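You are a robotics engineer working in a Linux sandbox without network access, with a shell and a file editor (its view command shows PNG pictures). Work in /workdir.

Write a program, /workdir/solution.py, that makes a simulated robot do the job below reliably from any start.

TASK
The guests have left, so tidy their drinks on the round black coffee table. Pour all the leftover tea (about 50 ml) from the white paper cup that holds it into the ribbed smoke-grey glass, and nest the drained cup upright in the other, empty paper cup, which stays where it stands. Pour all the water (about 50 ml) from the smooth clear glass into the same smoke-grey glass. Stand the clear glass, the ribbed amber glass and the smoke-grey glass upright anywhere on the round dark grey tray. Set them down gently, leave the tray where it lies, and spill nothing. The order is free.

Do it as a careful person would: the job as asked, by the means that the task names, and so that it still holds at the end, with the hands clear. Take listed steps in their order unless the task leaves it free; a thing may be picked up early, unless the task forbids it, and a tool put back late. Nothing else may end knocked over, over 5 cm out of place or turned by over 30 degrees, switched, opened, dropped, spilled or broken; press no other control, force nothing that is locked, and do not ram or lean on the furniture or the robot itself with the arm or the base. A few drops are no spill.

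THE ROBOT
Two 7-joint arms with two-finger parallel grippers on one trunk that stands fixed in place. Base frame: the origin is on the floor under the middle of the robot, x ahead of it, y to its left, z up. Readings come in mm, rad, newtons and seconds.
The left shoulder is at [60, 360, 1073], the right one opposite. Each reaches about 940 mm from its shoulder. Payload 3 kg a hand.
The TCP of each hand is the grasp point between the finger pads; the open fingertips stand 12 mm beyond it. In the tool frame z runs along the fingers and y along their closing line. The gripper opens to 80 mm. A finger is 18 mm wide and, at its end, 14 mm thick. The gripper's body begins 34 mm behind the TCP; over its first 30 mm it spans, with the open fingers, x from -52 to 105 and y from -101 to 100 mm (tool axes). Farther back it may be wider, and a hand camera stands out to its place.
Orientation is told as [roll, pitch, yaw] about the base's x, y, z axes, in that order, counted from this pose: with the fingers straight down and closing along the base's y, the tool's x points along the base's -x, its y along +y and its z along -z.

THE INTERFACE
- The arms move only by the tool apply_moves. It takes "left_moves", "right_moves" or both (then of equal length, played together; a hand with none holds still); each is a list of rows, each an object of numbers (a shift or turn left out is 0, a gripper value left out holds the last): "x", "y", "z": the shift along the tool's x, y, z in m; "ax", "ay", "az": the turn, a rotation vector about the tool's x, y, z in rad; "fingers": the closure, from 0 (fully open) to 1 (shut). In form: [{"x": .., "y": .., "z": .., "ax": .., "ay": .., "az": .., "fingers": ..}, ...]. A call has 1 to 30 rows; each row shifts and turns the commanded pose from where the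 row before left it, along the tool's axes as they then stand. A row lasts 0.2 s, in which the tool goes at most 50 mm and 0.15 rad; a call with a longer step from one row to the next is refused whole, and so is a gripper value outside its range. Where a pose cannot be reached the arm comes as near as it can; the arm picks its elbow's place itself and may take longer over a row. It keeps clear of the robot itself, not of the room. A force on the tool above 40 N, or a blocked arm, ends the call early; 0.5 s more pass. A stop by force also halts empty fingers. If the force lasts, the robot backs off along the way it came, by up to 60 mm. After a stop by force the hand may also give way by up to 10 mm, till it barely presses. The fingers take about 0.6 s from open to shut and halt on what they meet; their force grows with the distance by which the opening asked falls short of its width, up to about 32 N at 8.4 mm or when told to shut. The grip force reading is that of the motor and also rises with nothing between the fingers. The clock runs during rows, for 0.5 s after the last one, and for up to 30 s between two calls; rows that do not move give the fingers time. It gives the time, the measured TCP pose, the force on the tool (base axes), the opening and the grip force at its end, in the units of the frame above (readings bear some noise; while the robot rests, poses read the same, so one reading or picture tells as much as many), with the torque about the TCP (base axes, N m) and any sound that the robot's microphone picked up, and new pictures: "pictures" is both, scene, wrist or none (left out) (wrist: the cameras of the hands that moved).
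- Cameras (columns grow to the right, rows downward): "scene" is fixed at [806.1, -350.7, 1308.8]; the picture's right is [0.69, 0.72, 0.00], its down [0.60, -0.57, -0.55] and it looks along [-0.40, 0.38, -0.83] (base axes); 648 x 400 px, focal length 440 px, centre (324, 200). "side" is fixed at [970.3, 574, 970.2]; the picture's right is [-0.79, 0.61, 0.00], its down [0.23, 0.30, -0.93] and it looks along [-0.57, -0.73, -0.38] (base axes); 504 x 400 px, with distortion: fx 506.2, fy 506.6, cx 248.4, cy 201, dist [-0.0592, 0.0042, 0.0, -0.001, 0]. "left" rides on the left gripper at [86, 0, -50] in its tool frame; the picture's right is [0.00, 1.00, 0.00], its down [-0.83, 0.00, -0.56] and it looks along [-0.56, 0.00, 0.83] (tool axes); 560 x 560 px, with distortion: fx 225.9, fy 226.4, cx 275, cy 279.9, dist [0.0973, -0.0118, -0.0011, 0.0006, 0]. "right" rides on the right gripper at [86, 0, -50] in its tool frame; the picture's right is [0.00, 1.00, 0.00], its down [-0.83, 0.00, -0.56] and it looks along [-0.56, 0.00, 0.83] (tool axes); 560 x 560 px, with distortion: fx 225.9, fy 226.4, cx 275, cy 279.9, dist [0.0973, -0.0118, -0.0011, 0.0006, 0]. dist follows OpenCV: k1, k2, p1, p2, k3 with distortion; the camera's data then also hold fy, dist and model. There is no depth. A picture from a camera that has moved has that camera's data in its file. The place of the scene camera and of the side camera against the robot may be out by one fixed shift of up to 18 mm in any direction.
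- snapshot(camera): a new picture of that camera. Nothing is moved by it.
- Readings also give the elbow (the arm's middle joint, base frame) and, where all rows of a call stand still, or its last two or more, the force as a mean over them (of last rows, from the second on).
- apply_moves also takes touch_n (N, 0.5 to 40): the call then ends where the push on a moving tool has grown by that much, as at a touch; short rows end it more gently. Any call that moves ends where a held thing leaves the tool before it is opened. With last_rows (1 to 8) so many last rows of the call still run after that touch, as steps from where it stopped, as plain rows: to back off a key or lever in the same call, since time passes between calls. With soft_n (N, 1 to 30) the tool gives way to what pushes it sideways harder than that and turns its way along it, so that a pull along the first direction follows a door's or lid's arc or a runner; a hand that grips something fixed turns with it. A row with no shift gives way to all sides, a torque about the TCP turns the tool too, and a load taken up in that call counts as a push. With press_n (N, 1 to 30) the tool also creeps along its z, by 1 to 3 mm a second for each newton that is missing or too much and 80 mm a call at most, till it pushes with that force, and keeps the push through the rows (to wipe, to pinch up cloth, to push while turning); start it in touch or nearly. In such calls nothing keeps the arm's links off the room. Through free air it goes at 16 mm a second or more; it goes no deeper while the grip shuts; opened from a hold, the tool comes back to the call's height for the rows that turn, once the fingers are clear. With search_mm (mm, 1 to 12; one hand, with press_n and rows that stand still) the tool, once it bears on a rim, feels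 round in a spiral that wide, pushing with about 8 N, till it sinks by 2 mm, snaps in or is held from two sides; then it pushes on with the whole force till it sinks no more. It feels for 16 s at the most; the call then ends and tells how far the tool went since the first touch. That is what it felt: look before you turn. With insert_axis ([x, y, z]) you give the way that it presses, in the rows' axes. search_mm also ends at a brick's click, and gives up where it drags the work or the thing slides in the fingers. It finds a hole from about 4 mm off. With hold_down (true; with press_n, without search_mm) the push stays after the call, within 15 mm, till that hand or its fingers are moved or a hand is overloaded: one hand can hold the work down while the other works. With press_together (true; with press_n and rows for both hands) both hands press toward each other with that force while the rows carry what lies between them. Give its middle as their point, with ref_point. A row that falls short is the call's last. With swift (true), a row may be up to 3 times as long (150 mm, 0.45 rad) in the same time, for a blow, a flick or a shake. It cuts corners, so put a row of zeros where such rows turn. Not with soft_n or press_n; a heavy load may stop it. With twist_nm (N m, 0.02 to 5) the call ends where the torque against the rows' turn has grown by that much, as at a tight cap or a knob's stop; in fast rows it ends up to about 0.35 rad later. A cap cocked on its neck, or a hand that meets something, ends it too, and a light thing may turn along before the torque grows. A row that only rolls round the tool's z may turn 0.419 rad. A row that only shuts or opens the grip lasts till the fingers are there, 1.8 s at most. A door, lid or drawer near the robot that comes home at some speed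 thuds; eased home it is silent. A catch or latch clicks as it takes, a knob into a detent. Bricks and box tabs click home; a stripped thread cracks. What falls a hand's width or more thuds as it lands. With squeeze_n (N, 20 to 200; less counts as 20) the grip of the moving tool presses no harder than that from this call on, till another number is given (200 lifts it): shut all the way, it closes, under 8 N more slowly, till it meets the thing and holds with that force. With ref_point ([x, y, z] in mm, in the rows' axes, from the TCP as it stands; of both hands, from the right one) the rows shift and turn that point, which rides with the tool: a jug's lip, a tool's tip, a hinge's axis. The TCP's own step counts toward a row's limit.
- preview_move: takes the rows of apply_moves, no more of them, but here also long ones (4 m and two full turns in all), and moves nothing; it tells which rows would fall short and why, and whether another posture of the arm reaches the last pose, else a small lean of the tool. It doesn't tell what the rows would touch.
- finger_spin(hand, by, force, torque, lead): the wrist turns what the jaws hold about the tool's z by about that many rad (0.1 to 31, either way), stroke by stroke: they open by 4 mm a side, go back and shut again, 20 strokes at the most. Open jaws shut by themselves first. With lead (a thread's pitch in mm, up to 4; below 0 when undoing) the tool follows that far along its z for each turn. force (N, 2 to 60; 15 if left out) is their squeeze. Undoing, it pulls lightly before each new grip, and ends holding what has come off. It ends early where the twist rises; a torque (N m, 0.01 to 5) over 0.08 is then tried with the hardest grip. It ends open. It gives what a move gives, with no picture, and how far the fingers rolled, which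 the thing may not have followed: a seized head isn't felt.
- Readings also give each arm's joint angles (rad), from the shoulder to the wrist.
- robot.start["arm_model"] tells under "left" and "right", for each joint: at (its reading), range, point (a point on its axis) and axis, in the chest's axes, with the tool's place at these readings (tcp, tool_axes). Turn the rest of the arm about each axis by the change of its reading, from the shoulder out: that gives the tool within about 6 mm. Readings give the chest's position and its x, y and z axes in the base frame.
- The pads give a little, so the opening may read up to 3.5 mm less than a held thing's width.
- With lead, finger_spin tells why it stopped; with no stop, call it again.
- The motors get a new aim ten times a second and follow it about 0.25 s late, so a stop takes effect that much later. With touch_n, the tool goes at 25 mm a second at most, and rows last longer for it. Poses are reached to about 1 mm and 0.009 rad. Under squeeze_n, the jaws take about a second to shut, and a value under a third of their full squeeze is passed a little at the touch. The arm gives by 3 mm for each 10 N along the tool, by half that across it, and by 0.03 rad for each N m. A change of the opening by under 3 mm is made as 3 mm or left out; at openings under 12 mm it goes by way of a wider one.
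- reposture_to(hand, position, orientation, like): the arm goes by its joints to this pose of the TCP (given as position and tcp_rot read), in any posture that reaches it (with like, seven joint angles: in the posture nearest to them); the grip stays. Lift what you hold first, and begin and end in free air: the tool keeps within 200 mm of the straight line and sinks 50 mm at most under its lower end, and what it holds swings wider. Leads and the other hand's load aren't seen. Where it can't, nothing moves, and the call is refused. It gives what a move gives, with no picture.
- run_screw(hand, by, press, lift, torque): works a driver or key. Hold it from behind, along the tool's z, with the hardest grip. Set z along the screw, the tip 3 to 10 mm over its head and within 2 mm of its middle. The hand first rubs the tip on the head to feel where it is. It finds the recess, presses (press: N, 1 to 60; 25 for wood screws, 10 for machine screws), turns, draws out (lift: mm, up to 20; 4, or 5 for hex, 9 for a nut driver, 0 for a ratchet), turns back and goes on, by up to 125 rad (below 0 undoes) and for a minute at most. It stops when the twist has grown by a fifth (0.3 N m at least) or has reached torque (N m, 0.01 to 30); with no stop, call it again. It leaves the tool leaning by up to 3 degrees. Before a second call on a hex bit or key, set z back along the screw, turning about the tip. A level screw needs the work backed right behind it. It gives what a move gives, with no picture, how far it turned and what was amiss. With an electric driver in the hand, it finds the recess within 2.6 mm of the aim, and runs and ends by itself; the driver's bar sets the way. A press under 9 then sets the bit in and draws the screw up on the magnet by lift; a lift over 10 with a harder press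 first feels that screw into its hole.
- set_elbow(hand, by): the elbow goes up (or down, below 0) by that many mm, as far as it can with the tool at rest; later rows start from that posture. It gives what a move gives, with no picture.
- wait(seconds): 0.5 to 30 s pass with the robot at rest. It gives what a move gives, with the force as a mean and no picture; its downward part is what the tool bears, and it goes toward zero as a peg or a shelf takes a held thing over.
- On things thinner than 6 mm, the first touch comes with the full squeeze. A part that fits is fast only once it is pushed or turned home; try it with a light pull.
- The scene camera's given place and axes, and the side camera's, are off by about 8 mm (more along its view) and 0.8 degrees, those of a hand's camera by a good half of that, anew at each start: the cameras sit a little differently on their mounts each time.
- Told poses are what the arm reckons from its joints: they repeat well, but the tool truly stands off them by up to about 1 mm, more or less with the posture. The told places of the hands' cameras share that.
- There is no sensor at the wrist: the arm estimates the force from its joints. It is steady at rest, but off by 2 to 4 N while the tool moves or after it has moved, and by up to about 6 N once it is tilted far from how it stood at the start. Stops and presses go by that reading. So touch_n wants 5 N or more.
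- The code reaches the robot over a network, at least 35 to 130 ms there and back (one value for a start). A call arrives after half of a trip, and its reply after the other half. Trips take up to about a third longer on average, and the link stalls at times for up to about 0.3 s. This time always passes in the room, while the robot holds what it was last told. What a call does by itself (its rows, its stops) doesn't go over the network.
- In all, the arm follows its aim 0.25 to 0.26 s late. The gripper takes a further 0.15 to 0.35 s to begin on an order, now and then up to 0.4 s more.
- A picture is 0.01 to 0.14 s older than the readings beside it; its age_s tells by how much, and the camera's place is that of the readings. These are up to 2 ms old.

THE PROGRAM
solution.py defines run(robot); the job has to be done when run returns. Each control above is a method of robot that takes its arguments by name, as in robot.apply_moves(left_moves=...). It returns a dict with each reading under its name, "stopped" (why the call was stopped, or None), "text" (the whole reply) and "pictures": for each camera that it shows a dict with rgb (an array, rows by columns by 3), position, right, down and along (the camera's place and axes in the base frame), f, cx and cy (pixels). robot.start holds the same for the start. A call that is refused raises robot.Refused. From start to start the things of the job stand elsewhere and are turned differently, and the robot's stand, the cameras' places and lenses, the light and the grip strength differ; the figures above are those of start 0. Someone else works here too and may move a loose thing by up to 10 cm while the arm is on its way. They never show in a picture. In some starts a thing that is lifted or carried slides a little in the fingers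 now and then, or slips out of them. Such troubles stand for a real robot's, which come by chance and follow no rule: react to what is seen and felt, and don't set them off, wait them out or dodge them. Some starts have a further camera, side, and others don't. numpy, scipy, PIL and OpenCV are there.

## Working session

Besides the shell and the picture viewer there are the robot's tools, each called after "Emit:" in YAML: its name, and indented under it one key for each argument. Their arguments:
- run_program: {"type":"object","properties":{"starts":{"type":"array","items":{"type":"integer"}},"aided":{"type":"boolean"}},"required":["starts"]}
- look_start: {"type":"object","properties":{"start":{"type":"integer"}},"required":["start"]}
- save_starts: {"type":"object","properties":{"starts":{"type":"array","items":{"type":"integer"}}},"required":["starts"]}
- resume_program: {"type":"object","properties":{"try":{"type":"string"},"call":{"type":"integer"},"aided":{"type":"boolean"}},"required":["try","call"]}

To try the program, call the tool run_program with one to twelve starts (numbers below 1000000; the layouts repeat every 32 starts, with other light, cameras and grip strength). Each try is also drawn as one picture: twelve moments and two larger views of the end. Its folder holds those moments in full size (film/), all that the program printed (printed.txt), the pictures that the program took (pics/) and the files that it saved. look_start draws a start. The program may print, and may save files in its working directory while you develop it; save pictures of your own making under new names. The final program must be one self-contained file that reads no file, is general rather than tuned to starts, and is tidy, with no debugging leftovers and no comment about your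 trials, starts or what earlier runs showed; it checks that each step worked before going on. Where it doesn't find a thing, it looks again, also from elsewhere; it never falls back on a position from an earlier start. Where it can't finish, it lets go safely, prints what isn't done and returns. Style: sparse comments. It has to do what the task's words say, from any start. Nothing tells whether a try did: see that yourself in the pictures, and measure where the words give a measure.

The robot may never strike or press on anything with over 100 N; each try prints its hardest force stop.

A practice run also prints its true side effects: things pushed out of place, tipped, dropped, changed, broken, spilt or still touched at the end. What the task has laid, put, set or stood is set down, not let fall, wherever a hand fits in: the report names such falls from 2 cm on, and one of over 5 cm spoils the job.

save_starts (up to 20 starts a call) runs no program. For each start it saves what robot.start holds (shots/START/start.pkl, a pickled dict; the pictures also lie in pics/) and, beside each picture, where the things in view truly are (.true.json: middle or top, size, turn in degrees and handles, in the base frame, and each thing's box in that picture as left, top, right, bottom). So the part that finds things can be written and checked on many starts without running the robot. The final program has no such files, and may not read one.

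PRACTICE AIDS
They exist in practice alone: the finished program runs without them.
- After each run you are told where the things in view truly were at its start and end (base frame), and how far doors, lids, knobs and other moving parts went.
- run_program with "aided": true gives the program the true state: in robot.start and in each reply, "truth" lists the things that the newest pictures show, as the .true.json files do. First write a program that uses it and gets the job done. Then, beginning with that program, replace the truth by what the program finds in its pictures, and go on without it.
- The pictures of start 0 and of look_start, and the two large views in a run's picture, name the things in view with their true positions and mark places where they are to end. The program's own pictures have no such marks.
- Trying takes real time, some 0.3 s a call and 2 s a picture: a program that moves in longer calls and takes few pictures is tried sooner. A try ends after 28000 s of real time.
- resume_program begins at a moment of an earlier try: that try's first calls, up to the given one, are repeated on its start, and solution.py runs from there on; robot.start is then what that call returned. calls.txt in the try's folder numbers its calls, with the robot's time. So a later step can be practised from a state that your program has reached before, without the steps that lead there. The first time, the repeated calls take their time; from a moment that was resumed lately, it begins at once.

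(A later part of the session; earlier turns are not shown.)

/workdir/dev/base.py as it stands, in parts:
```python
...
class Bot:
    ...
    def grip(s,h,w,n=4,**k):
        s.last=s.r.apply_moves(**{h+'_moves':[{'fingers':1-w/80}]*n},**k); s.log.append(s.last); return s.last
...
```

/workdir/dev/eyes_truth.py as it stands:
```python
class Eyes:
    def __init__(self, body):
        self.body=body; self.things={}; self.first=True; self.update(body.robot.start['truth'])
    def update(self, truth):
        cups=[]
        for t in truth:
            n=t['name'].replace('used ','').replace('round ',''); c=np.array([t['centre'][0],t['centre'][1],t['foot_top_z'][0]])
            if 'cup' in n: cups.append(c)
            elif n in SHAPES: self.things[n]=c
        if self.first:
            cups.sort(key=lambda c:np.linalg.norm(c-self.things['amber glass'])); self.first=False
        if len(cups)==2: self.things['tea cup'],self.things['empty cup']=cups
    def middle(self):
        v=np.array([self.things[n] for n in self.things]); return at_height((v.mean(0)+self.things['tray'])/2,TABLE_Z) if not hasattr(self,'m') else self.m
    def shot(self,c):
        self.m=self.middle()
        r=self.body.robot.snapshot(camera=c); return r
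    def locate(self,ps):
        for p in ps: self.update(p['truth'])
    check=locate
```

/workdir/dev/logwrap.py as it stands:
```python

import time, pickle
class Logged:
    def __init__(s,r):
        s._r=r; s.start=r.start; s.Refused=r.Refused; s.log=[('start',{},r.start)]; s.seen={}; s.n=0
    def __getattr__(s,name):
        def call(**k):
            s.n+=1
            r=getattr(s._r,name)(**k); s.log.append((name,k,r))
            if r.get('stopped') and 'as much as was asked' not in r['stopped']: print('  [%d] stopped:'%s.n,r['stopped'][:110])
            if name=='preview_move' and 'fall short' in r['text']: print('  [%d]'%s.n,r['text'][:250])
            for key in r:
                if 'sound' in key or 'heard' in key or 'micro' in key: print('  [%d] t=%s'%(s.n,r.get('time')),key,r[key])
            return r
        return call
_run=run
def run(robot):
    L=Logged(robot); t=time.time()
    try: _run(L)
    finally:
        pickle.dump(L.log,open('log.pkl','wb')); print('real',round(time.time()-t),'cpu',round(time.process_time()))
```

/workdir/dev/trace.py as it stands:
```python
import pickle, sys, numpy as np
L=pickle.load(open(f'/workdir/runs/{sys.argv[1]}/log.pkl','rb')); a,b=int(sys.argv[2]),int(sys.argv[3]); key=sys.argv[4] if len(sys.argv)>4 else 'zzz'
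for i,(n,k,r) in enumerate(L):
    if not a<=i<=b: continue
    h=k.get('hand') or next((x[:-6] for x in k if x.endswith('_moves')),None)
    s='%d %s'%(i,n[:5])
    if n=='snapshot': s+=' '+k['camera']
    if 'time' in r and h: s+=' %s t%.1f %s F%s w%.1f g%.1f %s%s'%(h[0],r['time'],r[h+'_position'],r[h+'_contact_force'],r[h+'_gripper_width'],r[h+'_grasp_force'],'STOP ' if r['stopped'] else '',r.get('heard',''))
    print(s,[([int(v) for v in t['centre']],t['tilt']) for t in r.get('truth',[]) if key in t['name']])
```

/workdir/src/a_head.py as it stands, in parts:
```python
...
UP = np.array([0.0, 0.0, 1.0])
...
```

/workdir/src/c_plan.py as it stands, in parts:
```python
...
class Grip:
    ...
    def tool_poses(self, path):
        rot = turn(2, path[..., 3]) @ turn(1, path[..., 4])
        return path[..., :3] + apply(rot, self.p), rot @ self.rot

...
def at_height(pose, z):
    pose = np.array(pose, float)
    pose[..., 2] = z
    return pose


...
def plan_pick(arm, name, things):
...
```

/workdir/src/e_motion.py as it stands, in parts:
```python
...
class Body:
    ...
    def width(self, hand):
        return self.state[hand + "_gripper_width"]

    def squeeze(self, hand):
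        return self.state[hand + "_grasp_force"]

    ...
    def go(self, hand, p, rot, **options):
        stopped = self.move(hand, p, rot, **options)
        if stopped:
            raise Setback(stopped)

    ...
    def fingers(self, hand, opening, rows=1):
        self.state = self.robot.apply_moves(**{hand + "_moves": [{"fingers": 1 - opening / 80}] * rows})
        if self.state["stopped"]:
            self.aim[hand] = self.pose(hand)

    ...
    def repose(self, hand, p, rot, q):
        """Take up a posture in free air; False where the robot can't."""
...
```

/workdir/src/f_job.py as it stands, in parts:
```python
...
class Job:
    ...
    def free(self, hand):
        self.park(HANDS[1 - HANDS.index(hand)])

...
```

```bash
cd /workdir; for s in 0 3 10; do python3 dev/trace.py 007_start$s 60 110 clear | grep apply | grep -v ', 0)\]' | cut -c1-130; done
cat > dev/e5.py <<'E'

def run(robot):
    J=Job(robot); b=J.body; T=J.things
    best=None
    for name in ('tea cup','empty cup'):
        for h,arm in b.arms.items():
            P=plan_pick(arm,name,T).best(1)
            if len(P) and (best is None or P.cost[0]+3*(name[0]=='e')<best[0]): best=P.cost[0]+3*(name[0]=='e'),P
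    P=best[1]; h=P.arm.hand; J.free(h); g=P.grip[0]
    p,rot=g.tool_poses(P.parts['reach'][0,0]); b.repose(h,at_height(p,690),rot,P.parts['posture'][0])
    p,rot=g.tool_poses(P.parts['reach'][0,-1]); b.go(h,p+40*UP,rot); b.go(h,p,rot,step=8)
    print(P.name,h,np.degrees(np.arccos(-rot[2,2])))
    for w in (68,64,61,58,55,52,49,46,43):
        b.fingers(h,w,3); a=(b.width(h),b.squeeze(h),b.state.get('heard'),bool(b.state['stopped']))
        print(w,a)
E
cat src/a_head.py src/b_kin.py src/c_plan.py dev/eyes_truth.py src/e_motion.py src/f_job.py dev/e5.py > solution.py
```

```text
85 apply l t118.4 [525.0, -8.9, 612.2] F[2.2, 1.9, -3.4] w73.3 g31.7  [([556, 9, 592], 61)]
87 apply l t123.7 [501.9, -22.3, 611.2] F[3.3, -0.9, -1.1] w73.3 g32.0  [([536, -2, 622], 105)]
89 apply l t127.7 [527.8, -7.4, 667.9] F[1.4, -1.8, 0.1] w73.3 g31.8  [([527, -8, 626], 1)]
90 apply l t128.5 [527.8, -6.8, 675.4] F[0.3, -2.2, -1.5] w73.3 g32.3  [([527, -8, 634], 2)]
92 apply l t131.3 [402.6, -160.5, 677.0] F[0.2, -0.4, -1.9] w73.3 g31.9  [([402, -162, 635], 1)]
94 apply l t133.4 [402.2, -160.0, 569.9] F[-0.6, -1.4, -0.7] w73.3 g31.9  [([402, -161, 528], 1)]
96 apply l t134.8 [402.9, -160.2, 542.0] F[0.8, 0.0, -1.1] w73.3 g32.4  [([402, -161, 500], 1)]
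97 apply l t137.0 [403.1, -160.5, 530.2] F[0.0, -1.9, -0.9] w73.3 g32.0 STOP  [([402, -161, 489], 1)]
86 apply r t119.9 [510.0, -12.0, 612.5] F[-2.0, 0.4, -1.3] w72.3 g44.1  [([497, 23, 593], 62)]
88 apply r t125.2 [517.8, -37.0, 610.7] F[-0.9, 1.0, -2.2] w72.3 g43.5  [([504, 1, 622], 106)]
93 apply r t132.5 [523.2, -235.3, 675.7] F[-0.9, -0.3, -2.6] w72.3 g43.5  [([523, -235, 634], 1)]
95 apply r t134.5 [523.4, -234.9, 569.2] F[-1.2, -0.4, -2.1] w72.3 g44.3  [([524, -234, 527], 1)]
86 apply l t126.6 [388.6, 40.7, 612.1] F[1.2, 0.7, 0.7] w71.7 g29.0  [([356, 26, 591], 57)]
88 apply l t131.9 [411.9, 51.7, 611.7] F[1.5, 1.7, 1.4] w71.7 g28.2  [([374, 35, 619], 97)]
90 apply l t135.8 [385.4, 39.1, 668.4] F[0.3, 2.5, -4.1] w71.7 g28.2  [([389, 41, 626], 9)]
91 apply l t136.5 [384.7, 38.6, 675.4] F[1.1, 3.1, -2.7] w71.7 g28.8  [([389, 41, 634], 10)]
93 apply l t139.2 [595.6, 57.2, 676.5] F[1.7, 2.0, -3.9] w71.7 g28.3  [([600, 55, 635], 9)]
95 apply l t141.3 [595.9, 58.4, 569.8] F[1.7, 1.3, -2.5] w71.7 g28.5  [([601, 56, 528], 10)]
97 apply l t142.6 [596.7, 57.9, 542.0] F[1.4, 2.2, -1.1] w71.7 g27.5  [([601, 56, 500], 10)]
98 apply l t144.6 [596.9, 57.9, 533.5] F[2.3, 2.8, -2.3] w71.7 g29.1 STOP  [([601, 56, 492], 8)]
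```

Emit:
run_program:
  starts: [0,1,3,10,42,2,4,5,6,7,8,9]
  aided: true

```text
start 0: the program ran to its end; ended at 22 s after 13 calls; force stops 0; side effects: paper cup broken; paper cup is still touched; picture: runs/008_start0/film.png
truly, at the start (base frame, mm): used paper cup middle [503.0, 144.0, 464.0], turned 135.0 degrees; used smoked glass middle [604.0, 106.0, 486.0], turned -127.0 degrees; used paper cup middle [416.0, 99.0, 464.0], turned 135.0 degrees; used clear glass middle [695.0, 11.0, 484.0], turned 135.0 degrees; round tray middle [488.0, -125.0, 437.0], turned 135.0 degrees; used amber glass middle [724.0, -116.0, 486.0], turned 135.0 degrees
truly, at the end (base frame, mm): used paper cup middle [503.0, 145.0, 464.0], turned 136.0 degrees; used smoked glass middle [604.0, 106.0, 486.0], turned -127.0 degrees; used paper cup middle [416.0, 99.0, 464.0], turned 135.0 degrees; used clear glass middle [695.0, 11.0, 484.0], turned 135.0 degrees; round tray middle [488.0, -125.0, 437.0], turned 135.0 degrees; used amber glass middle [724.0, -116.0, 486.0], turned 135.0 degrees; round coffee table middle [528.0, -72.0, 212.0], turned 135.0 degrees
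tea cup right 19.999999999999993
68 (68.0, 0.1, None, False)
64 (64.3, 0.4, None, False)
61 (60.7, 1.0, None, True)
58 (58.2, 1.9, None, False)
55 (56.3, 3.3, None, False)
52 (52.9, 5.9, None, False)
49 (51.2, 7.1, None, False)
46 (47.9, 8.6, 'crack', False)
43 (45.8, 9.3, None, False)

start 1: the program ran to its end; ended at 25 s after 13 calls; force stops 0; side effects: paper cup broken; paper cup is still touched; picture: runs/008_start1/film.png
truly, at the start (base frame, mm): used paper cup middle [475.0, -130.0, 464.0], turned -90.0 degrees; used smoked glass middle [438.0, -10.0, 486.0], turned -90.0 degrees; used paper cup middle [567.0, -160.0, 464.0], turned -90.0 degrees; used clear glass middle [432.0, 100.0, 484.0], turned -90.0 degrees; round tray middle [675.0, 50.0, 437.0], turned -90.0 degrees; used amber glass middle [503.0, 210.0, 486.0], turned -90.0 degrees
truly, at the end (base frame, mm): used paper cup middle [475.0, -130.0, 464.0], turned -89.0 degrees; used smoked glass middle [438.0, -10.0, 486.0], turned -90.0 degrees; used paper cup middle [567.0, -160.0, 464.0], turned -90.0 degrees; used clear glass middle [432.0, 100.0, 484.0], turned -90.0 degrees; round tray middle [675.0, 50.0, 437.0], turned -90.0 degrees; used amber glass middle [503.0, 210.0, 486.0], turned -90.0 degrees; round coffee table middle [610.0, 40.0, 212.0], turned -90.0 degrees
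tea cup right 19.999999999999993
68 (68.0, 0.1, None, False)
64 (64.3, 0.3, None, False)
61 (60.5, 1.5, None, True)
58 (58.1, 1.8, None, False)
55 (55.4, 3.5, None, False)
52 (53.4, 5.5, None, False)
49 (50.7, 7.2, None, False)
46 (47.9, 6.7, 'crack', False)
43 (44.9, 9.5, None, False)

start 3: the program ran to its end; ended at 25 s after 13 calls; force stops 0; side effects: paper cup broken; paper cup is still touched; picture: runs/008_start3/film.png
truly, at the start (base frame, mm): used paper cup middle [344.0, 57.0, 464.0], turned -180.0 degrees; used smoked glass middle [464.0, 94.0, 486.0], turned -180.0 degrees; used paper cup middle [314.0, -35.0, 464.0], turned -180.0 degrees; used clear glass middle [574.0, 100.0, 484.0], turned -180.0 degrees; round tray middle [524.0, -143.0, 437.0], turned -180.0 degrees; used amber glass middle [684.0, 29.0, 486.0], turned -180.0 degrees
truly, at the end (base frame, mm): used paper cup middle [344.0, 57.0, 464.0], turned -180.0 degrees; used smoked glass middle [464.0, 94.0, 486.0], turned -180.0 degrees; used paper cup middle [314.0, -35.0, 465.0], turned 180.0 degrees; used clear glass middle [574.0, 100.0, 484.0], turned -180.0 degrees; round tray middle [524.0, -143.0, 437.0], turned -180.0 degrees; used amber glass middle [684.0, 29.0, 486.0], turned -180.0 degrees; round coffee table middle [514.0, -78.0, 212.0], turned -180.0 degrees
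empty cup left 29.999999999999993
68 (68.1, 0.0, None, False)
64 (64.2, 0.4, None, False)
61 (60.6, 1.6, None, True)
58 (58.0, 2.3, None, True)
55 (55.1, 4.3, None, True)
52 (52.5, 6.7, None, False)
49 (42.9, 15.4, 'crack', True)
46 (45.8, 5.2, None, True)
43 (44.2, 7.4, None, False)

start 10: the program ran to its end; ended at 22 s after 13 calls; force stops 0; side effects: paper cup broken; paper cup is still touched; picture: runs/008_start10/film.png
truly, at the start (base frame, mm): used paper cup middle [691.0, -107.0, 464.0], turned 0.0 degrees; used smoked glass middle [571.0, -144.0, 486.0], turned 0.0 degrees; used paper cup middle [721.0, -15.0, 464.0], turned 0.0 degrees; used clear glass middle [461.0, -150.0, 484.0], turned 0.0 degrees; round tray middle [511.0, 93.0, 437.0], turned 0.0 degrees; used amber glass middle [351.0, -79.0, 486.0], turned 0.0 degrees
truly, at the end (base frame, mm): used paper cup middle [691.0, -107.0, 464.0], turned 0.0 degrees; used smoked glass middle [571.0, -144.0, 486.0], turned 0.0 degrees; used paper cup middle [721.0, -15.0, 464.0], turned 0.0 degrees; used clear glass middle [461.0, -150.0, 484.0], turned 0.0 degrees; round tray middle [511.0, 93.0, 437.0], turned 0.0 degrees; used amber glass middle [351.0, -79.0, 486.0], turned 0.0 degrees; round coffee table middle [521.0, 28.0, 212.0], turned 0.0 degrees
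tea cup right 19.999999999999993
68 (68.0, 0.1, None, False)
64 (64.3, 0.7, None, False)
61 (59.8, 1.9, None, True)
58 (57.8, 2.4, None, True)
55 (55.3, 4.4, None, False)
52 (53.4, 4.1, None, True)
49 (50.5, 5.8, None, False)
46 (47.3, 8.0, 'crack', False)
43 (44.5, 9.1, None, False)

start 42: the program ran to its end; ended at 23 s after 13 calls; force stops 0; side effects: paper cup broken; paper cup is still touched; picture: runs/008_start42/film.png
truly, at the start (base frame, mm): used paper cup middle [691.0, -107.0, 464.0], turned 0.0 degrees; used smoked glass middle [571.0, -144.0, 486.0], turned 0.0 degrees; used paper cup middle [721.0, -15.0, 464.0], turned 0.0 degrees; used clear glass middle [461.0, -150.0, 484.0], turned 0.0 degrees; round tray middle [511.0, 93.0, 437.0], turned 0.0 degrees; used amber glass middle [351.0, -79.0, 486.0], turned 0.0 degrees
truly, at the end (base frame, mm): used paper cup middle [691.0, -107.0, 464.0], turned 1.0 degrees; used smoked glass middle [571.0, -144.0, 486.0], turned 0.0 degrees; used paper cup middle [721.0, -15.0, 464.0], turned 0.0 degrees; used clear glass middle [461.0, -150.0, 484.0], turned 0.0 degrees; round tray middle [511.0, 93.0, 437.0], turned 0.0 degrees; used amber glass middle [351.0, -79.0, 486.0], turned 0.0 degrees; round coffee table middle [521.0, 28.0, 212.0], turned 0.0 degrees
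tea cup right 19.999999999999993
68 (68.1, 0.0, None, False)
64 (63.7, 0.6, None, False)
61 (61.0, 1.5, None, False)
58 (50.8, 9.6, None, True)
55 (54.5, 2.6, None, True)
52 (45.3, 12.1, 'crack', True)
49 (47.8, 4.3, None, True)
46 (46.2, 6.1, None, False)
43 (37.5, 17.1, None, True)

start 2: the program ran to its end; ended at 23 s after 13 calls; force stops 0; side effects: paper cup broken; paper cup is still touched; picture: runs/008_start2/film.png
truly, at the start (base frame, mm): used paper cup middle [370.0, -42.0, 464.0], turned 180.0 degrees; used smoked glass middle [490.0, -5.0, 486.0], turned 180.0 degrees; used paper cup middle [340.0, -135.0, 464.0], turned 180.0 degrees; used clear glass middle [600.0, 0.0, 484.0], turned 180.0 degrees; round tray middle [550.0, -242.0, 437.0], turned 180.0 degrees; used amber glass middle [710.0, -70.0, 486.0], turned 180.0 degrees
truly, at the end (base frame, mm): used paper cup middle [370.0, -42.0, 464.0], turned 180.0 degrees; used smoked glass middle [490.0, -5.0, 486.0], turned 180.0 degrees; used paper cup middle [339.0, -135.0, 464.0], turned 180.0 degrees; used clear glass middle [600.0, 0.0, 484.0], turned 180.0 degrees; round tray middle [550.0, -242.0, 437.0], turned 180.0 degrees; used amber glass middle [710.0, -70.0, 486.0], turned 180.0 degrees; round coffee table middle [540.0, -177.0, 212.0], turned 180.0 degrees
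empty cup right 29.999999999999993
68 (68.0, 0.0, None, False)
64 (64.3, 0.7, None, False)
61 (60.8, 1.4, None, True)
58 (58.7, 2.1, None, False)
55 (56.1, 4.1, None, False)
52 (53.5, 6.9, None, False)
49 (51.4, 7.7, None, False)
46 (48.6, 8.5, 'crack', False)
43 (45.6, 10.7, None, False)

start 4: the program ran to its end; ended at 28 s after 13 calls; force stops 0; side effects: paper cup broken; paper cup is still touched; picture: runs/008_start4/film.png
truly, at the start (base frame, mm): used paper cup middle [370.0, 289.0, 464.0], turned -180.0 degrees; used smoked glass middle [490.0, 326.0, 486.0], turned -180.0 degrees; used paper cup middle [340.0, 197.0, 464.0], turned -180.0 degrees; used clear glass middle [600.0, 332.0, 484.0], turned -180.0 degrees; round tray middle [550.0, 89.0, 437.0], turned -180.0 degrees; used amber glass middle [710.0, 261.0, 486.0], turned -180.0 degrees
truly, at the end (base frame, mm): used paper cup middle [370.0, 289.0, 464.0], turned -180.0 degrees; used smoked glass middle [490.0, 326.0, 486.0], turned -180.0 degrees; used paper cup middle [339.0, 196.0, 465.0], turned 179.0 degrees; used clear glass middle [600.0, 332.0, 484.0], turned -180.0 degrees; round tray middle [550.0, 89.0, 437.0], turned -180.0 degrees; used amber glass middle [710.0, 261.0, 486.0], turned -180.0 degrees; round coffee table middle [540.0, 154.0, 212.0], turned -180.0 degrees
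empty cup left 29.999999999999993
68 (68.1, 0.2, None, False)
64 (64.2, 0.5, None, False)
61 (59.7, 2.6, None, True)
58 (57.6, 2.5, None, True)
55 (51.0, 12.7, None, True)
52 (47.7, 12.6, 'crack', True)
49 (45.3, 13.3, None, True)
46 (46.8, 4.6, None, False)
43 (44.7, 8.7, None, False)

start 5: the program ran to its end; ended at 25 s after 13 calls; force stops 0; side effects: paper cup broken; paper cup is still touched; picture: runs/008_start5/film.png
truly, at the start (base frame, mm): used paper cup middle [357.0, 157.0, 464.0], turned -180.0 degrees; used smoked glass middle [477.0, 194.0, 486.0], turned -180.0 degrees; used paper cup middle [327.0, 65.0, 464.0], turned -180.0 degrees; used clear glass middle [599.0, 174.0, 484.0], turned 92.0 degrees; round tray middle [537.0, -43.0, 437.0], turned -180.0 degrees; used amber glass middle [697.0, 129.0, 486.0], turned -180.0 degrees
truly, at the end (base frame, mm): used paper cup middle [357.0, 157.0, 464.0], turned -180.0 degrees; used smoked glass middle [477.0, 194.0, 486.0], turned -180.0 degrees; used paper cup middle [327.0, 65.0, 464.0], turned 180.0 degrees; used clear glass middle [599.0, 174.0, 484.0], turned 92.0 degrees; round tray middle [537.0, -43.0, 437.0], turned -180.0 degrees; used amber glass middle [697.0, 129.0, 486.0], turned -180.0 degrees; round coffee table middle [527.0, 22.0, 212.0], turned -180.0 degrees
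empty cup left 29.999999999999993
68 (68.0, 0.1, None, False)
64 (64.4, 0.5, None, False)
61 (60.7, 1.7, None, True)
58 (58.4, 2.6, None, False)
55 (55.4, 3.7, None, False)
52 (53.5, 5.3, None, False)
49 (50.2, 6.3, 'crack', False)
46 (47.5, 7.7, None, False)
43 (44.9, 8.2, None, False)

start 6: the program ran to its end; ended at 26 s after 13 calls; force stops 0; side effects: paper cup broken; paper cup is still touched; picture: runs/008_start6/film.png
truly, at the start (base frame, mm): used paper cup middle [383.0, 107.0, 464.0], turned -180.0 degrees; used smoked glass middle [503.0, 144.0, 486.0], turned -180.0 degrees; used paper cup middle [353.0, 15.0, 464.0], turned -180.0 degrees; used clear glass middle [613.0, 150.0, 484.0], turned -180.0 degrees; round tray middle [563.0, -93.0, 437.0], turned -180.0 degrees; used amber glass middle [723.0, 79.0, 486.0], turned -180.0 degrees
truly, at the end (base frame, mm): used paper cup middle [383.0, 107.0, 464.0], turned -180.0 degrees; used smoked glass middle [503.0, 144.0, 486.0], turned -180.0 degrees; used paper cup middle [353.0, 14.0, 465.0], turned 179.0 degrees; used clear glass middle [613.0, 150.0, 484.0], turned -180.0 degrees; round tray middle [563.0, -93.0, 437.0], turned -180.0 degrees; used amber glass middle [723.0, 79.0, 486.0], turned -180.0 degrees; round coffee table middle [553.0, -28.0, 212.0], turned -180.0 degrees
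empty cup left 19.999999999999993
68 (67.9, 0.1, None, False)
64 (64.4, 0.0, None, False)
61 (55.1, 9.2, None, True)
58 (58.6, 1.3, None, False)
55 (52.8, 17.2, None, True)
52 (47.8, 12.7, 'crack', True)
49 (46.4, 17.5, None, True)
46 (46.7, 8.6, None, False)
43 (44.7, 7.8, None, False)

start 7: the program ran to its end; ended at 27 s after 13 calls; force stops 0; side effects: paper cup broken; paper cup is still touched; picture: runs/008_start7/film.png
truly, at the start (base frame, mm): used paper cup middle [370.0, -10.0, 464.0], turned 180.0 degrees; used smoked glass middle [490.0, 27.0, 486.0], turned 180.0 degrees; used paper cup middle [340.0, -103.0, 464.0], turned 180.0 degrees; used clear glass middle [598.0, 9.0, 484.0], turned 5.0 degrees; round tray middle [550.0, -210.0, 437.0], turned 180.0 degrees; used amber glass middle [710.0, -38.0, 486.0], turned 180.0 degrees
truly, at the end (base frame, mm): used paper cup middle [370.0, -10.0, 464.0], turned 180.0 degrees; used smoked glass middle [490.0, 27.0, 486.0], turned 180.0 degrees; used paper cup middle [340.0, -103.0, 464.0], turned 180.0 degrees; used clear glass middle [598.0, 9.0, 484.0], turned 5.0 degrees; round tray middle [550.0, -210.0, 437.0], turned 180.0 degrees; used amber glass middle [710.0, -38.0, 486.0], turned 180.0 degrees; round coffee table middle [540.0, -145.0, 212.0], turned 180.0 degrees
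empty cup left 19.999999999999993
68 (68.1, 0.2, None, False)
64 (64.2, 0.7, None, False)
61 (60.6, 1.2, None, True)
58 (58.2, 2.1, None, False)
55 (55.4, 4.6, None, False)
52 (53.3, 6.0, None, False)
49 (50.7, 7.3, None, False)
46 (47.8, 7.6, 'crack', False)
43 (45.0, 10.3, None, False)

start 8: the program ran to its end; ended at 20 s after 13 calls; force stops 0; side effects: paper cup broken; paper cup is still touched; picture: runs/008_start8/film.png
truly, at the start (base frame, mm): used paper cup middle [477.0, 99.0, 464.0], turned 135.0 degrees; used smoked glass middle [589.0, 40.0, 486.0], turned 135.0 degrees; used paper cup middle [391.0, 54.0, 464.0], turned 135.0 degrees; used clear glass middle [670.0, -34.0, 484.0], turned 135.0 degrees; round tray middle [463.0, -171.0, 437.0], turned 135.0 degrees; used amber glass middle [698.0, -162.0, 486.0], turned 135.0 degrees
truly, at the end (base frame, mm): used paper cup middle [477.0, 98.0, 465.0], turned 138.0 degrees; used smoked glass middle [589.0, 40.0, 486.0], turned 135.0 degrees; used paper cup middle [391.0, 54.0, 464.0], turned 135.0 degrees; used clear glass middle [670.0, -34.0, 484.0], turned 135.0 degrees; round tray middle [463.0, -171.0, 437.0], turned 135.0 degrees; used amber glass middle [698.0, -162.0, 486.0], turned 135.0 degrees; round coffee table middle [502.0, -117.0, 212.0], turned 135.0 degrees
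tea cup right 19.999999999999993
68 (68.0, 0.1, None, False)
64 (64.2, 0.3, None, False)
61 (54.1, 9.7, None, True)
58 (51.7, 11.8, None, True)
55 (54.7, 3.8, None, True)
52 (46.4, 13.0, 'crack', True)
49 (43.7, 14.3, None, True)
46 (41.0, 15.2, None, True)
43 (38.4, 16.4, None, True)

start 9: the program ran to its end; ended at 25 s after 13 calls; force stops 0; side effects: paper cup broken; paper cup is still touched; picture: runs/008_start9/film.png
truly, at the start (base frame, mm): used paper cup middle [370.0, 232.0, 464.0], turned 180.0 degrees; used smoked glass middle [487.0, 280.0, 486.0], turned -77.0 degrees; used paper cup middle [340.0, 139.0, 464.0], turned 180.0 degrees; used clear glass middle [600.0, 274.0, 484.0], turned 180.0 degrees; round tray middle [550.0, 32.0, 437.0], turned 180.0 degrees; used amber glass middle [710.0, 204.0, 486.0], turned 180.0 degrees
truly, at the end (base frame, mm): used paper cup middle [370.0, 232.0, 464.0], turned 180.0 degrees; used smoked glass middle [487.0, 280.0, 486.0], turned -77.0 degrees; used paper cup middle [339.0, 139.0, 465.0], turned 178.0 degrees; used clear glass middle [600.0, 274.0, 484.0], turned 180.0 degrees; round tray middle [550.0, 32.0, 437.0], turned 180.0 degrees; used amber glass middle [710.0, 204.0, 486.0], turned 180.0 degrees; round coffee table middle [540.0, 97.0, 212.0], turned 180.0 degrees
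empty cup left 29.999999999999993
68 (68.0, 0.0, None, False)
64 (64.2, 0.5, None, False)
61 (59.6, 2.3, None, True)
58 (51.5, 13.8, None, True)
55 (55.2, 1.6, None, True)
52 (52.6, 3.3, 'crack', False)
49 (42.9, 16.2, None, True)
46 (46.0, 4.4, None, False)
43 (43.6, 7.8, None, False)
```

```bash
cd /workdir; cat > dev/e6.py <<'E'

def run(robot):
    J=Job(robot); b=J.body; T=J.things
    best=None
    for name in ('tea cup','empty cup'):
        for h,arm in b.arms.items():
            P=plan_pick(arm,name,T).best(1)
            if len(P) and (best is None or P.cost[0]+3*(name[0]=='e')<best[0]): best=P.cost[0]+3*(name[0]=='e'),P
    P=best[1]; h=P.arm.hand; J.free(h); g=P.grip[0]
    p,rot=g.tool_poses(P.parts['reach'][0,0]); b.repose(h,at_height(p,690),rot,P.parts['posture'][0])
    p,rot=g.tool_poses(P.parts['reach'][0,-1]); b.go(h,p+40*UP,rot); b.go(h,p,rot,step=8)
    def show(r,t0): return '%.1f:%.1f/%.1f%s%s'%(r['time']-t0,r[h+'_gripper_width'],r[h+'_grasp_force'],'S'+r['stopped'][15:17] if r['stopped'] else '',r.get('heard',''))
    def test(tag,ws,extra={},pre=68,**k):
        if pre: b.fingers(h,pre,1)
        t0=b.state['time']
        r=robot.apply_moves(**{h+'_moves':[dict(extra,fingers=1-w/80) for w in ws]},**k); o=[show(r,t0)]
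        for i in range(3): r=robot.wait(seconds=0.5); o.append(show(r,t0))
        b.state=r; print(tag,' '.join(o))
    test('one59',[59])
    test('on56',[56],pre=None)
    test('ramp',[67,66,65,64,63,62,61,60,59,58,57])
    test('moving',[59,59],{'z':-0.0002})
    test('sq',[59],squeeze_n=20)
    test('sq56',[56],pre=None)
    test('sq57',[57],pre=80)
    test('sq55',[55],pre=68)
E
cat src/a_head.py src/b_kin.py src/c_plan.py dev/eyes_truth.py src/e_motion.py src/f_job.py dev/e6.py > solution.py
```

```text
(no output)
```

Emit:
run_program:
  starts: [8,6,42,0]
  aided: true

```text
start 8: the program ran to its end; ended at 52 s after 42 calls; force stops 0; side effects: paper cup is still touched; picture: runs/009_start8/film.png
truly, at the start (base frame, mm): used paper cup middle [477.0, 99.0, 464.0], turned 135.0 degrees; used smoked glass middle [589.0, 40.0, 486.0], turned 135.0 degrees; used paper cup middle [391.0, 54.0, 464.0], turned 135.0 degrees; used clear glass middle [670.0, -34.0, 484.0], turned 135.0 degrees; round tray middle [463.0, -171.0, 437.0], turned 135.0 degrees; used amber glass middle [698.0, -162.0, 486.0], turned 135.0 degrees
truly, at the end (base frame, mm): used paper cup middle [478.0, 99.0, 464.0], turned 138.0 degrees; used smoked glass middle [589.0, 40.0, 486.0], turned 135.0 degrees; used paper cup middle [391.0, 54.0, 464.0], turned 135.0 degrees; used clear glass middle [670.0, -34.0, 484.0], turned 135.0 degrees; round tray middle [463.0, -171.0, 437.0], turned 135.0 degrees; used amber glass middle [698.0, -162.0, 486.0], turned 135.0 degrees; round coffee table middle [502.0, -117.0, 212.0], turned 135.0 degrees
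one59 1.2:59.7/2.0 2.2:59.5/1.4 3.2:59.5/1.2 4.3:59.5/1.2
on56 1.1:50.1/13.1S1  2.2:56.2/1.6 3.2:56.2/2.2 4.2:56.2/2.2
ramp 3.1:56.9/1.6S11 4.1:56.9/1.2 5.2:56.9/1.7 6.2:56.9/1.4
moving 1.6:59.1/0.6 2.6:59.1/0.9 3.7:59.1/0.0 4.7:59.1/0.4
sq 0.9:59.5/1.6 2.0:59.1/0.6 3.0:59.1/0.5 4.1:59.1/0.8
sq56 1.0:49.5/10.2S1  2.0:56.0/0.7 3.1:56.2/1.5 4.1:56.2/1.9
sq57 1.9:50.3/10.1S1  2.9:57.5/1.2 3.9:57.5/1.5 5.0:57.5/0.8
sq55 1.1:55.0/4.4 2.1:54.6/3.0 3.2:54.6/2.0 4.2:54.6/1.7

start 6: the program ran to its end; ended at 60 s after 42 calls; force stops 0; side effects: paper cup is still touched; picture: runs/009_start6/film.png
truly, at the start (base frame, mm): used paper cup middle [383.0, 107.0, 464.0], turned -180.0 degrees; used smoked glass middle [503.0, 144.0, 486.0], turned -180.0 degrees; used paper cup middle [353.0, 15.0, 464.0], turned -180.0 degrees; used clear glass middle [613.0, 150.0, 484.0], turned -180.0 degrees; round tray middle [563.0, -93.0, 437.0], turned -180.0 degrees; used amber glass middle [723.0, 79.0, 486.0], turned -180.0 degrees
truly, at the end (base frame, mm): used paper cup middle [383.0, 107.0, 464.0], turned -180.0 degrees; used smoked glass middle [503.0, 144.0, 486.0], turned -180.0 degrees; used paper cup middle [354.0, 14.0, 465.0], turned 174.0 degrees; used clear glass middle [613.0, 150.0, 484.0], turned -180.0 degrees; round tray middle [563.0, -93.0, 437.0], turned -180.0 degrees; used amber glass middle [723.0, 79.0, 486.0], turned -180.0 degrees; round coffee table middle [553.0, -28.0, 212.0], turned -180.0 degrees
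one59 1.8:60.0/0.9S1  2.9:58.9/1.9 4.0:59.2/1.2 5.1:59.2/1.5
on56 1.8:56.8/1.6S1  2.8:51.6/12.5 3.9:55.4/1.8 4.9:56.3/1.1
ramp 3.3:56.5/2.1S11 4.3:56.5/1.8 5.3:56.5/1.7 6.4:56.5/1.9
moving 1.4:53.4/8.7S2  2.4:59.2/0.5 3.4:59.2/0.8 4.5:59.2/1.1
sq 1.6:58.0/2.4S1  2.7:57.7/1.6 3.7:57.7/1.1 4.8:57.7/1.3
sq56 1.2:50.5/10.4S1  2.2:56.8/1.6 3.2:50.5/9.6 4.3:56.5/2.2
sq57 1.8:57.1/0.1S1  2.8:57.1/1.6 3.8:57.4/1.5 4.9:55.7/17.5
sq55 2.3:55.4/0.9S1  3.3:52.5/16.5 4.4:56.3/1.4 5.4:50.5/12.3

start 42: the program ran to its end; ended at 55 s after 42 calls; force stops 0; side effects: paper cup broken; paper cup is still touched; picture: runs/009_start42/film.png
truly, at the start (base frame, mm): used paper cup middle [691.0, -107.0, 464.0], turned 0.0 degrees; used smoked glass middle [571.0, -144.0, 486.0], turned 0.0 degrees; used paper cup middle [721.0, -15.0, 464.0], turned 0.0 degrees; used clear glass middle [461.0, -150.0, 484.0], turned 0.0 degrees; round tray middle [511.0, 93.0, 437.0], turned 0.0 degrees; used amber glass middle [351.0, -79.0, 486.0], turned 0.0 degrees
truly, at the end (base frame, mm): used paper cup middle [691.0, -107.0, 464.0], turned 0.0 degrees; used smoked glass middle [571.0, -144.0, 486.0], turned 0.0 degrees; used paper cup middle [721.0, -15.0, 464.0], turned 0.0 degrees; used clear glass middle [461.0, -150.0, 484.0], turned 0.0 degrees; round tray middle [511.0, 93.0, 437.0], turned 0.0 degrees; used amber glass middle [351.0, -79.0, 486.0], turned 0.0 degrees; round coffee table middle [521.0, 28.0, 212.0], turned 0.0 degrees
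one59 1.2:57.3/3.2S1  2.2:57.3/3.3 3.3:60.0/10.0 4.3:56.6/3.2
on56 1.8:56.4/1.3crack 2.8:56.4/1.3 3.8:56.4/1.2 4.9:56.4/1.5
ramp 3.1:49.2/7.7S11 4.1:57.0/1.2 5.1:57.0/0.9 6.2:57.0/0.6
moving 1.2:57.5/0.4 2.2:57.5/1.1 3.3:57.5/0.7 4.3:57.5/1.3
sq 1.5:57.3/0.8 2.5:57.3/1.0 3.6:57.3/0.8 4.6:57.3/1.4
sq56 1.8:56.6/1.1 2.8:51.5/18.8 3.9:56.4/1.0 4.9:56.4/1.2
sq57 1.5:56.6/2.3 2.6:56.4/1.0 3.6:56.4/1.4 4.7:56.1/1.4
sq55 1.7:54.7/2.0S1  2.8:54.7/1.4 3.8:55.0/1.8 4.9:54.7/1.9

start 0: the program ran to its end; ended at 56 s after 42 calls; force stops 0; side effects: paper cup is still touched; picture: runs/009_start0/film.png
truly, at the start (base frame, mm): used paper cup middle [503.0, 144.0, 464.0], turned 135.0 degrees; used smoked glass middle [604.0, 106.0, 486.0], turned -127.0 degrees; used paper cup middle [416.0, 99.0, 464.0], turned 135.0 degrees; used clear glass middle [695.0, 11.0, 484.0], turned 135.0 degrees; round tray middle [488.0, -125.0, 437.0], turned 135.0 degrees; used amber glass middle [724.0, -116.0, 486.0], turned 135.0 degrees
truly, at the end (base frame, mm): used paper cup middle [503.0, 144.0, 464.0], turned 138.0 degrees; used smoked glass middle [604.0, 106.0, 486.0], turned -127.0 degrees; used paper cup middle [416.0, 99.0, 464.0], turned 135.0 degrees; used clear glass middle [695.0, 11.0, 484.0], turned 135.0 degrees; round tray middle [488.0, -125.0, 437.0], turned 135.0 degrees; used amber glass middle [724.0, -116.0, 486.0], turned 135.0 degrees; round coffee table middle [528.0, -72.0, 212.0], turned 135.0 degrees
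one59 1.2:59.8/2.3 2.4:59.4/1.9 3.5:59.4/1.2 4.6:59.4/2.0
on56 1.2:56.5/3.3 2.3:56.5/3.2 3.5:56.5/3.4 4.6:56.5/3.3
ramp 2.8:57.3/3.2 4.0:57.1/2.2 5.1:57.1/2.4 6.2:57.1/2.5
moving 1.5:59.6/1.5 2.6:59.6/1.5 3.7:59.6/1.4 4.8:59.6/1.7
sq 1.3:59.0/1.9 2.4:58.8/1.6 3.5:58.8/1.5 4.6:58.8/2.3
sq56 1.1:56.7/3.2 2.2:56.7/2.7 3.3:56.7/2.6 4.4:56.7/2.8
sq57 1.8:58.2/3.0 2.9:58.0/2.4 4.0:58.0/2.7 5.1:58.0/2.7
sq55 3.1:55.4/1.3S1  4.2:55.2/1.3 5.4:55.2/1.5 6.5:55.2/1.7
```

```bash
cd /workdir; ls; ls src dev; wc -l src/*.py dev/*.py; cat src/a_head.py; cat dev/build.sh
```

```text
__pycache__
dev
pics
runs
shots
show_truth.py
solution.py
src
start0
dev:
base.py
build.sh
camlib.py
e1.py
e2.py
e3.py
e4.py
e5.py
e6.py
eyes_truth.py
jtest.py
kin0.py
logwrap.py
m.png
mont.py
ptest.py
t2.py
tile.py
trace.py

src:
a_head.py
b_kin.py
c_plan.py
e_motion.py
f_job.py
  104 src/a_head.py
  159 src/b_kin.py
  177 src/c_plan.py
  107 src/e_motion.py
  248 src/f_job.py
   32 dev/base.py
   17 dev/camlib.py
   16 dev/e1.py
   46 dev/e2.py
    9 dev/e3.py
   42 dev/e4.py
   15 dev/e5.py
   26 dev/e6.py
   21 dev/eyes_truth.py
   14 dev/jtest.py
   27 dev/kin0.py
   21 dev/logwrap.py
   13 dev/mont.py
   28 dev/ptest.py
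   14 dev/t2.py
   13 dev/tile.py
    9 dev/trace.py
 1158 total
"""Pour two drinks into the smoked glass, nest the paper cups, stand the glasses on the tray.

Lengths are in mm, angles in rad, places in the robot's base frame.
"""
from dataclasses import dataclass, field, replace

import cv2
import numpy as np
from scipy import ndimage
from scipy.spatial.transform import Rotation

HANDS = ("left", "right")
UP = np.array([0.0, 0.0, 1.0])
FINGERS_DOWN = np.diag([-1.0, 1.0, -1.0])
TABLE_Z = 425.0
TRAY_FLOOR = 4.0
TRAY_INNER = 143.0
NEST_RISE = 24.0


@dataclass(frozen=True, eq=False)
class Shape:
    """A body of revolution: outer radii at heights over its foot."""
    heights: tuple
    radii: tuple

    @property
    def height(self):
        return self.heights[-1]

    @property
    def rim(self):
        return self.radii[-1]

    def radius(self, z):
        return np.interp(z, self.heights, self.radii)


CUP = Shape((0, 78), (23.5, 33))
CLEAR = Shape((0, 35, 118), (30, 36, 36.3))
RIBBED = Shape((0, 15, 60, 85, 122), (29, 30, 43, 46, 45.5))
TRAY = Shape((0, 24), (158, 165))
SHAPES = {"tray": TRAY, "tea cup": CUP, "empty cup": CUP, "clear glass": CLEAR,
          "smoked glass": RIBBED, "amber glass": RIBBED}


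def turn(axis, angle):
    """Rotation matrices about a coordinate axis, for angles of any array shape."""
    angle = np.asarray(angle, float)
    i, j = (axis + 1) % 3, (axis + 2) % 3
    m = np.zeros(angle.shape + (3, 3))
    m[..., axis, axis] = 1
    m[..., i, i] = m[..., j, j] = np.cos(angle)
    m[..., j, i] = np.sin(angle)
    m[..., i, j] = -m[..., j, i]
    return m


def apply(m, v):
    return (m @ np.asarray(v, float)[..., None])[..., 0]


def rotvec(m):
    return Rotation.from_matrix(m).as_rotvec()


def matrix(v):
    return Rotation.from_rotvec(v).as_matrix()


def wrap(angle):
    return (angle + np.pi) % (2 * np.pi) - np.pi


def bearing(v):
    return np.arctan2(v[..., 1], v[..., 0])


def flat_distance(a, b):
    return np.hypot(a[..., 0] - b[..., 0], a[..., 1] - b[..., 1])


def spokes(angles):
    return np.stack([np.cos(angles), np.sin(angles), np.zeros_like(angles)], -1)


def circle(n):
    return spokes(np.arange(n) * 2 * np.pi / n)


def combinations(*axes):
    return [g.ravel() for g in np.meshgrid(*axes, indexing="ij")]


def tool_turn(heading, lean):
    """Tool axes with the fingers leaning from straight down toward a heading."""
    return turn(2, heading) @ turn(1, -np.asarray(lean)) @ FINGERS_DOWN


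def tool_pose(reply, hand):
    rpy = Rotation.from_euler("xyz", reply[hand + "_tcp_rot"]).as_matrix()
    return np.array(reply[hand + "_position"], float), rpy @ FINGERS_DOWN


#!/bin/bash
cd /workdir
case $1 in
truth) cat src/a_head.py src/b_kin.py src/c_plan.py dev/eyes_truth.py src/e_motion.py src/f_job.py dev/logwrap.py > solution.py;;
log) cat src/[a-f]_*.py dev/logwrap.py > solution.py;;
final) cat src/[a-f]_*.py > solution.py;;
esac
python3 -m py_compile solution.py
```

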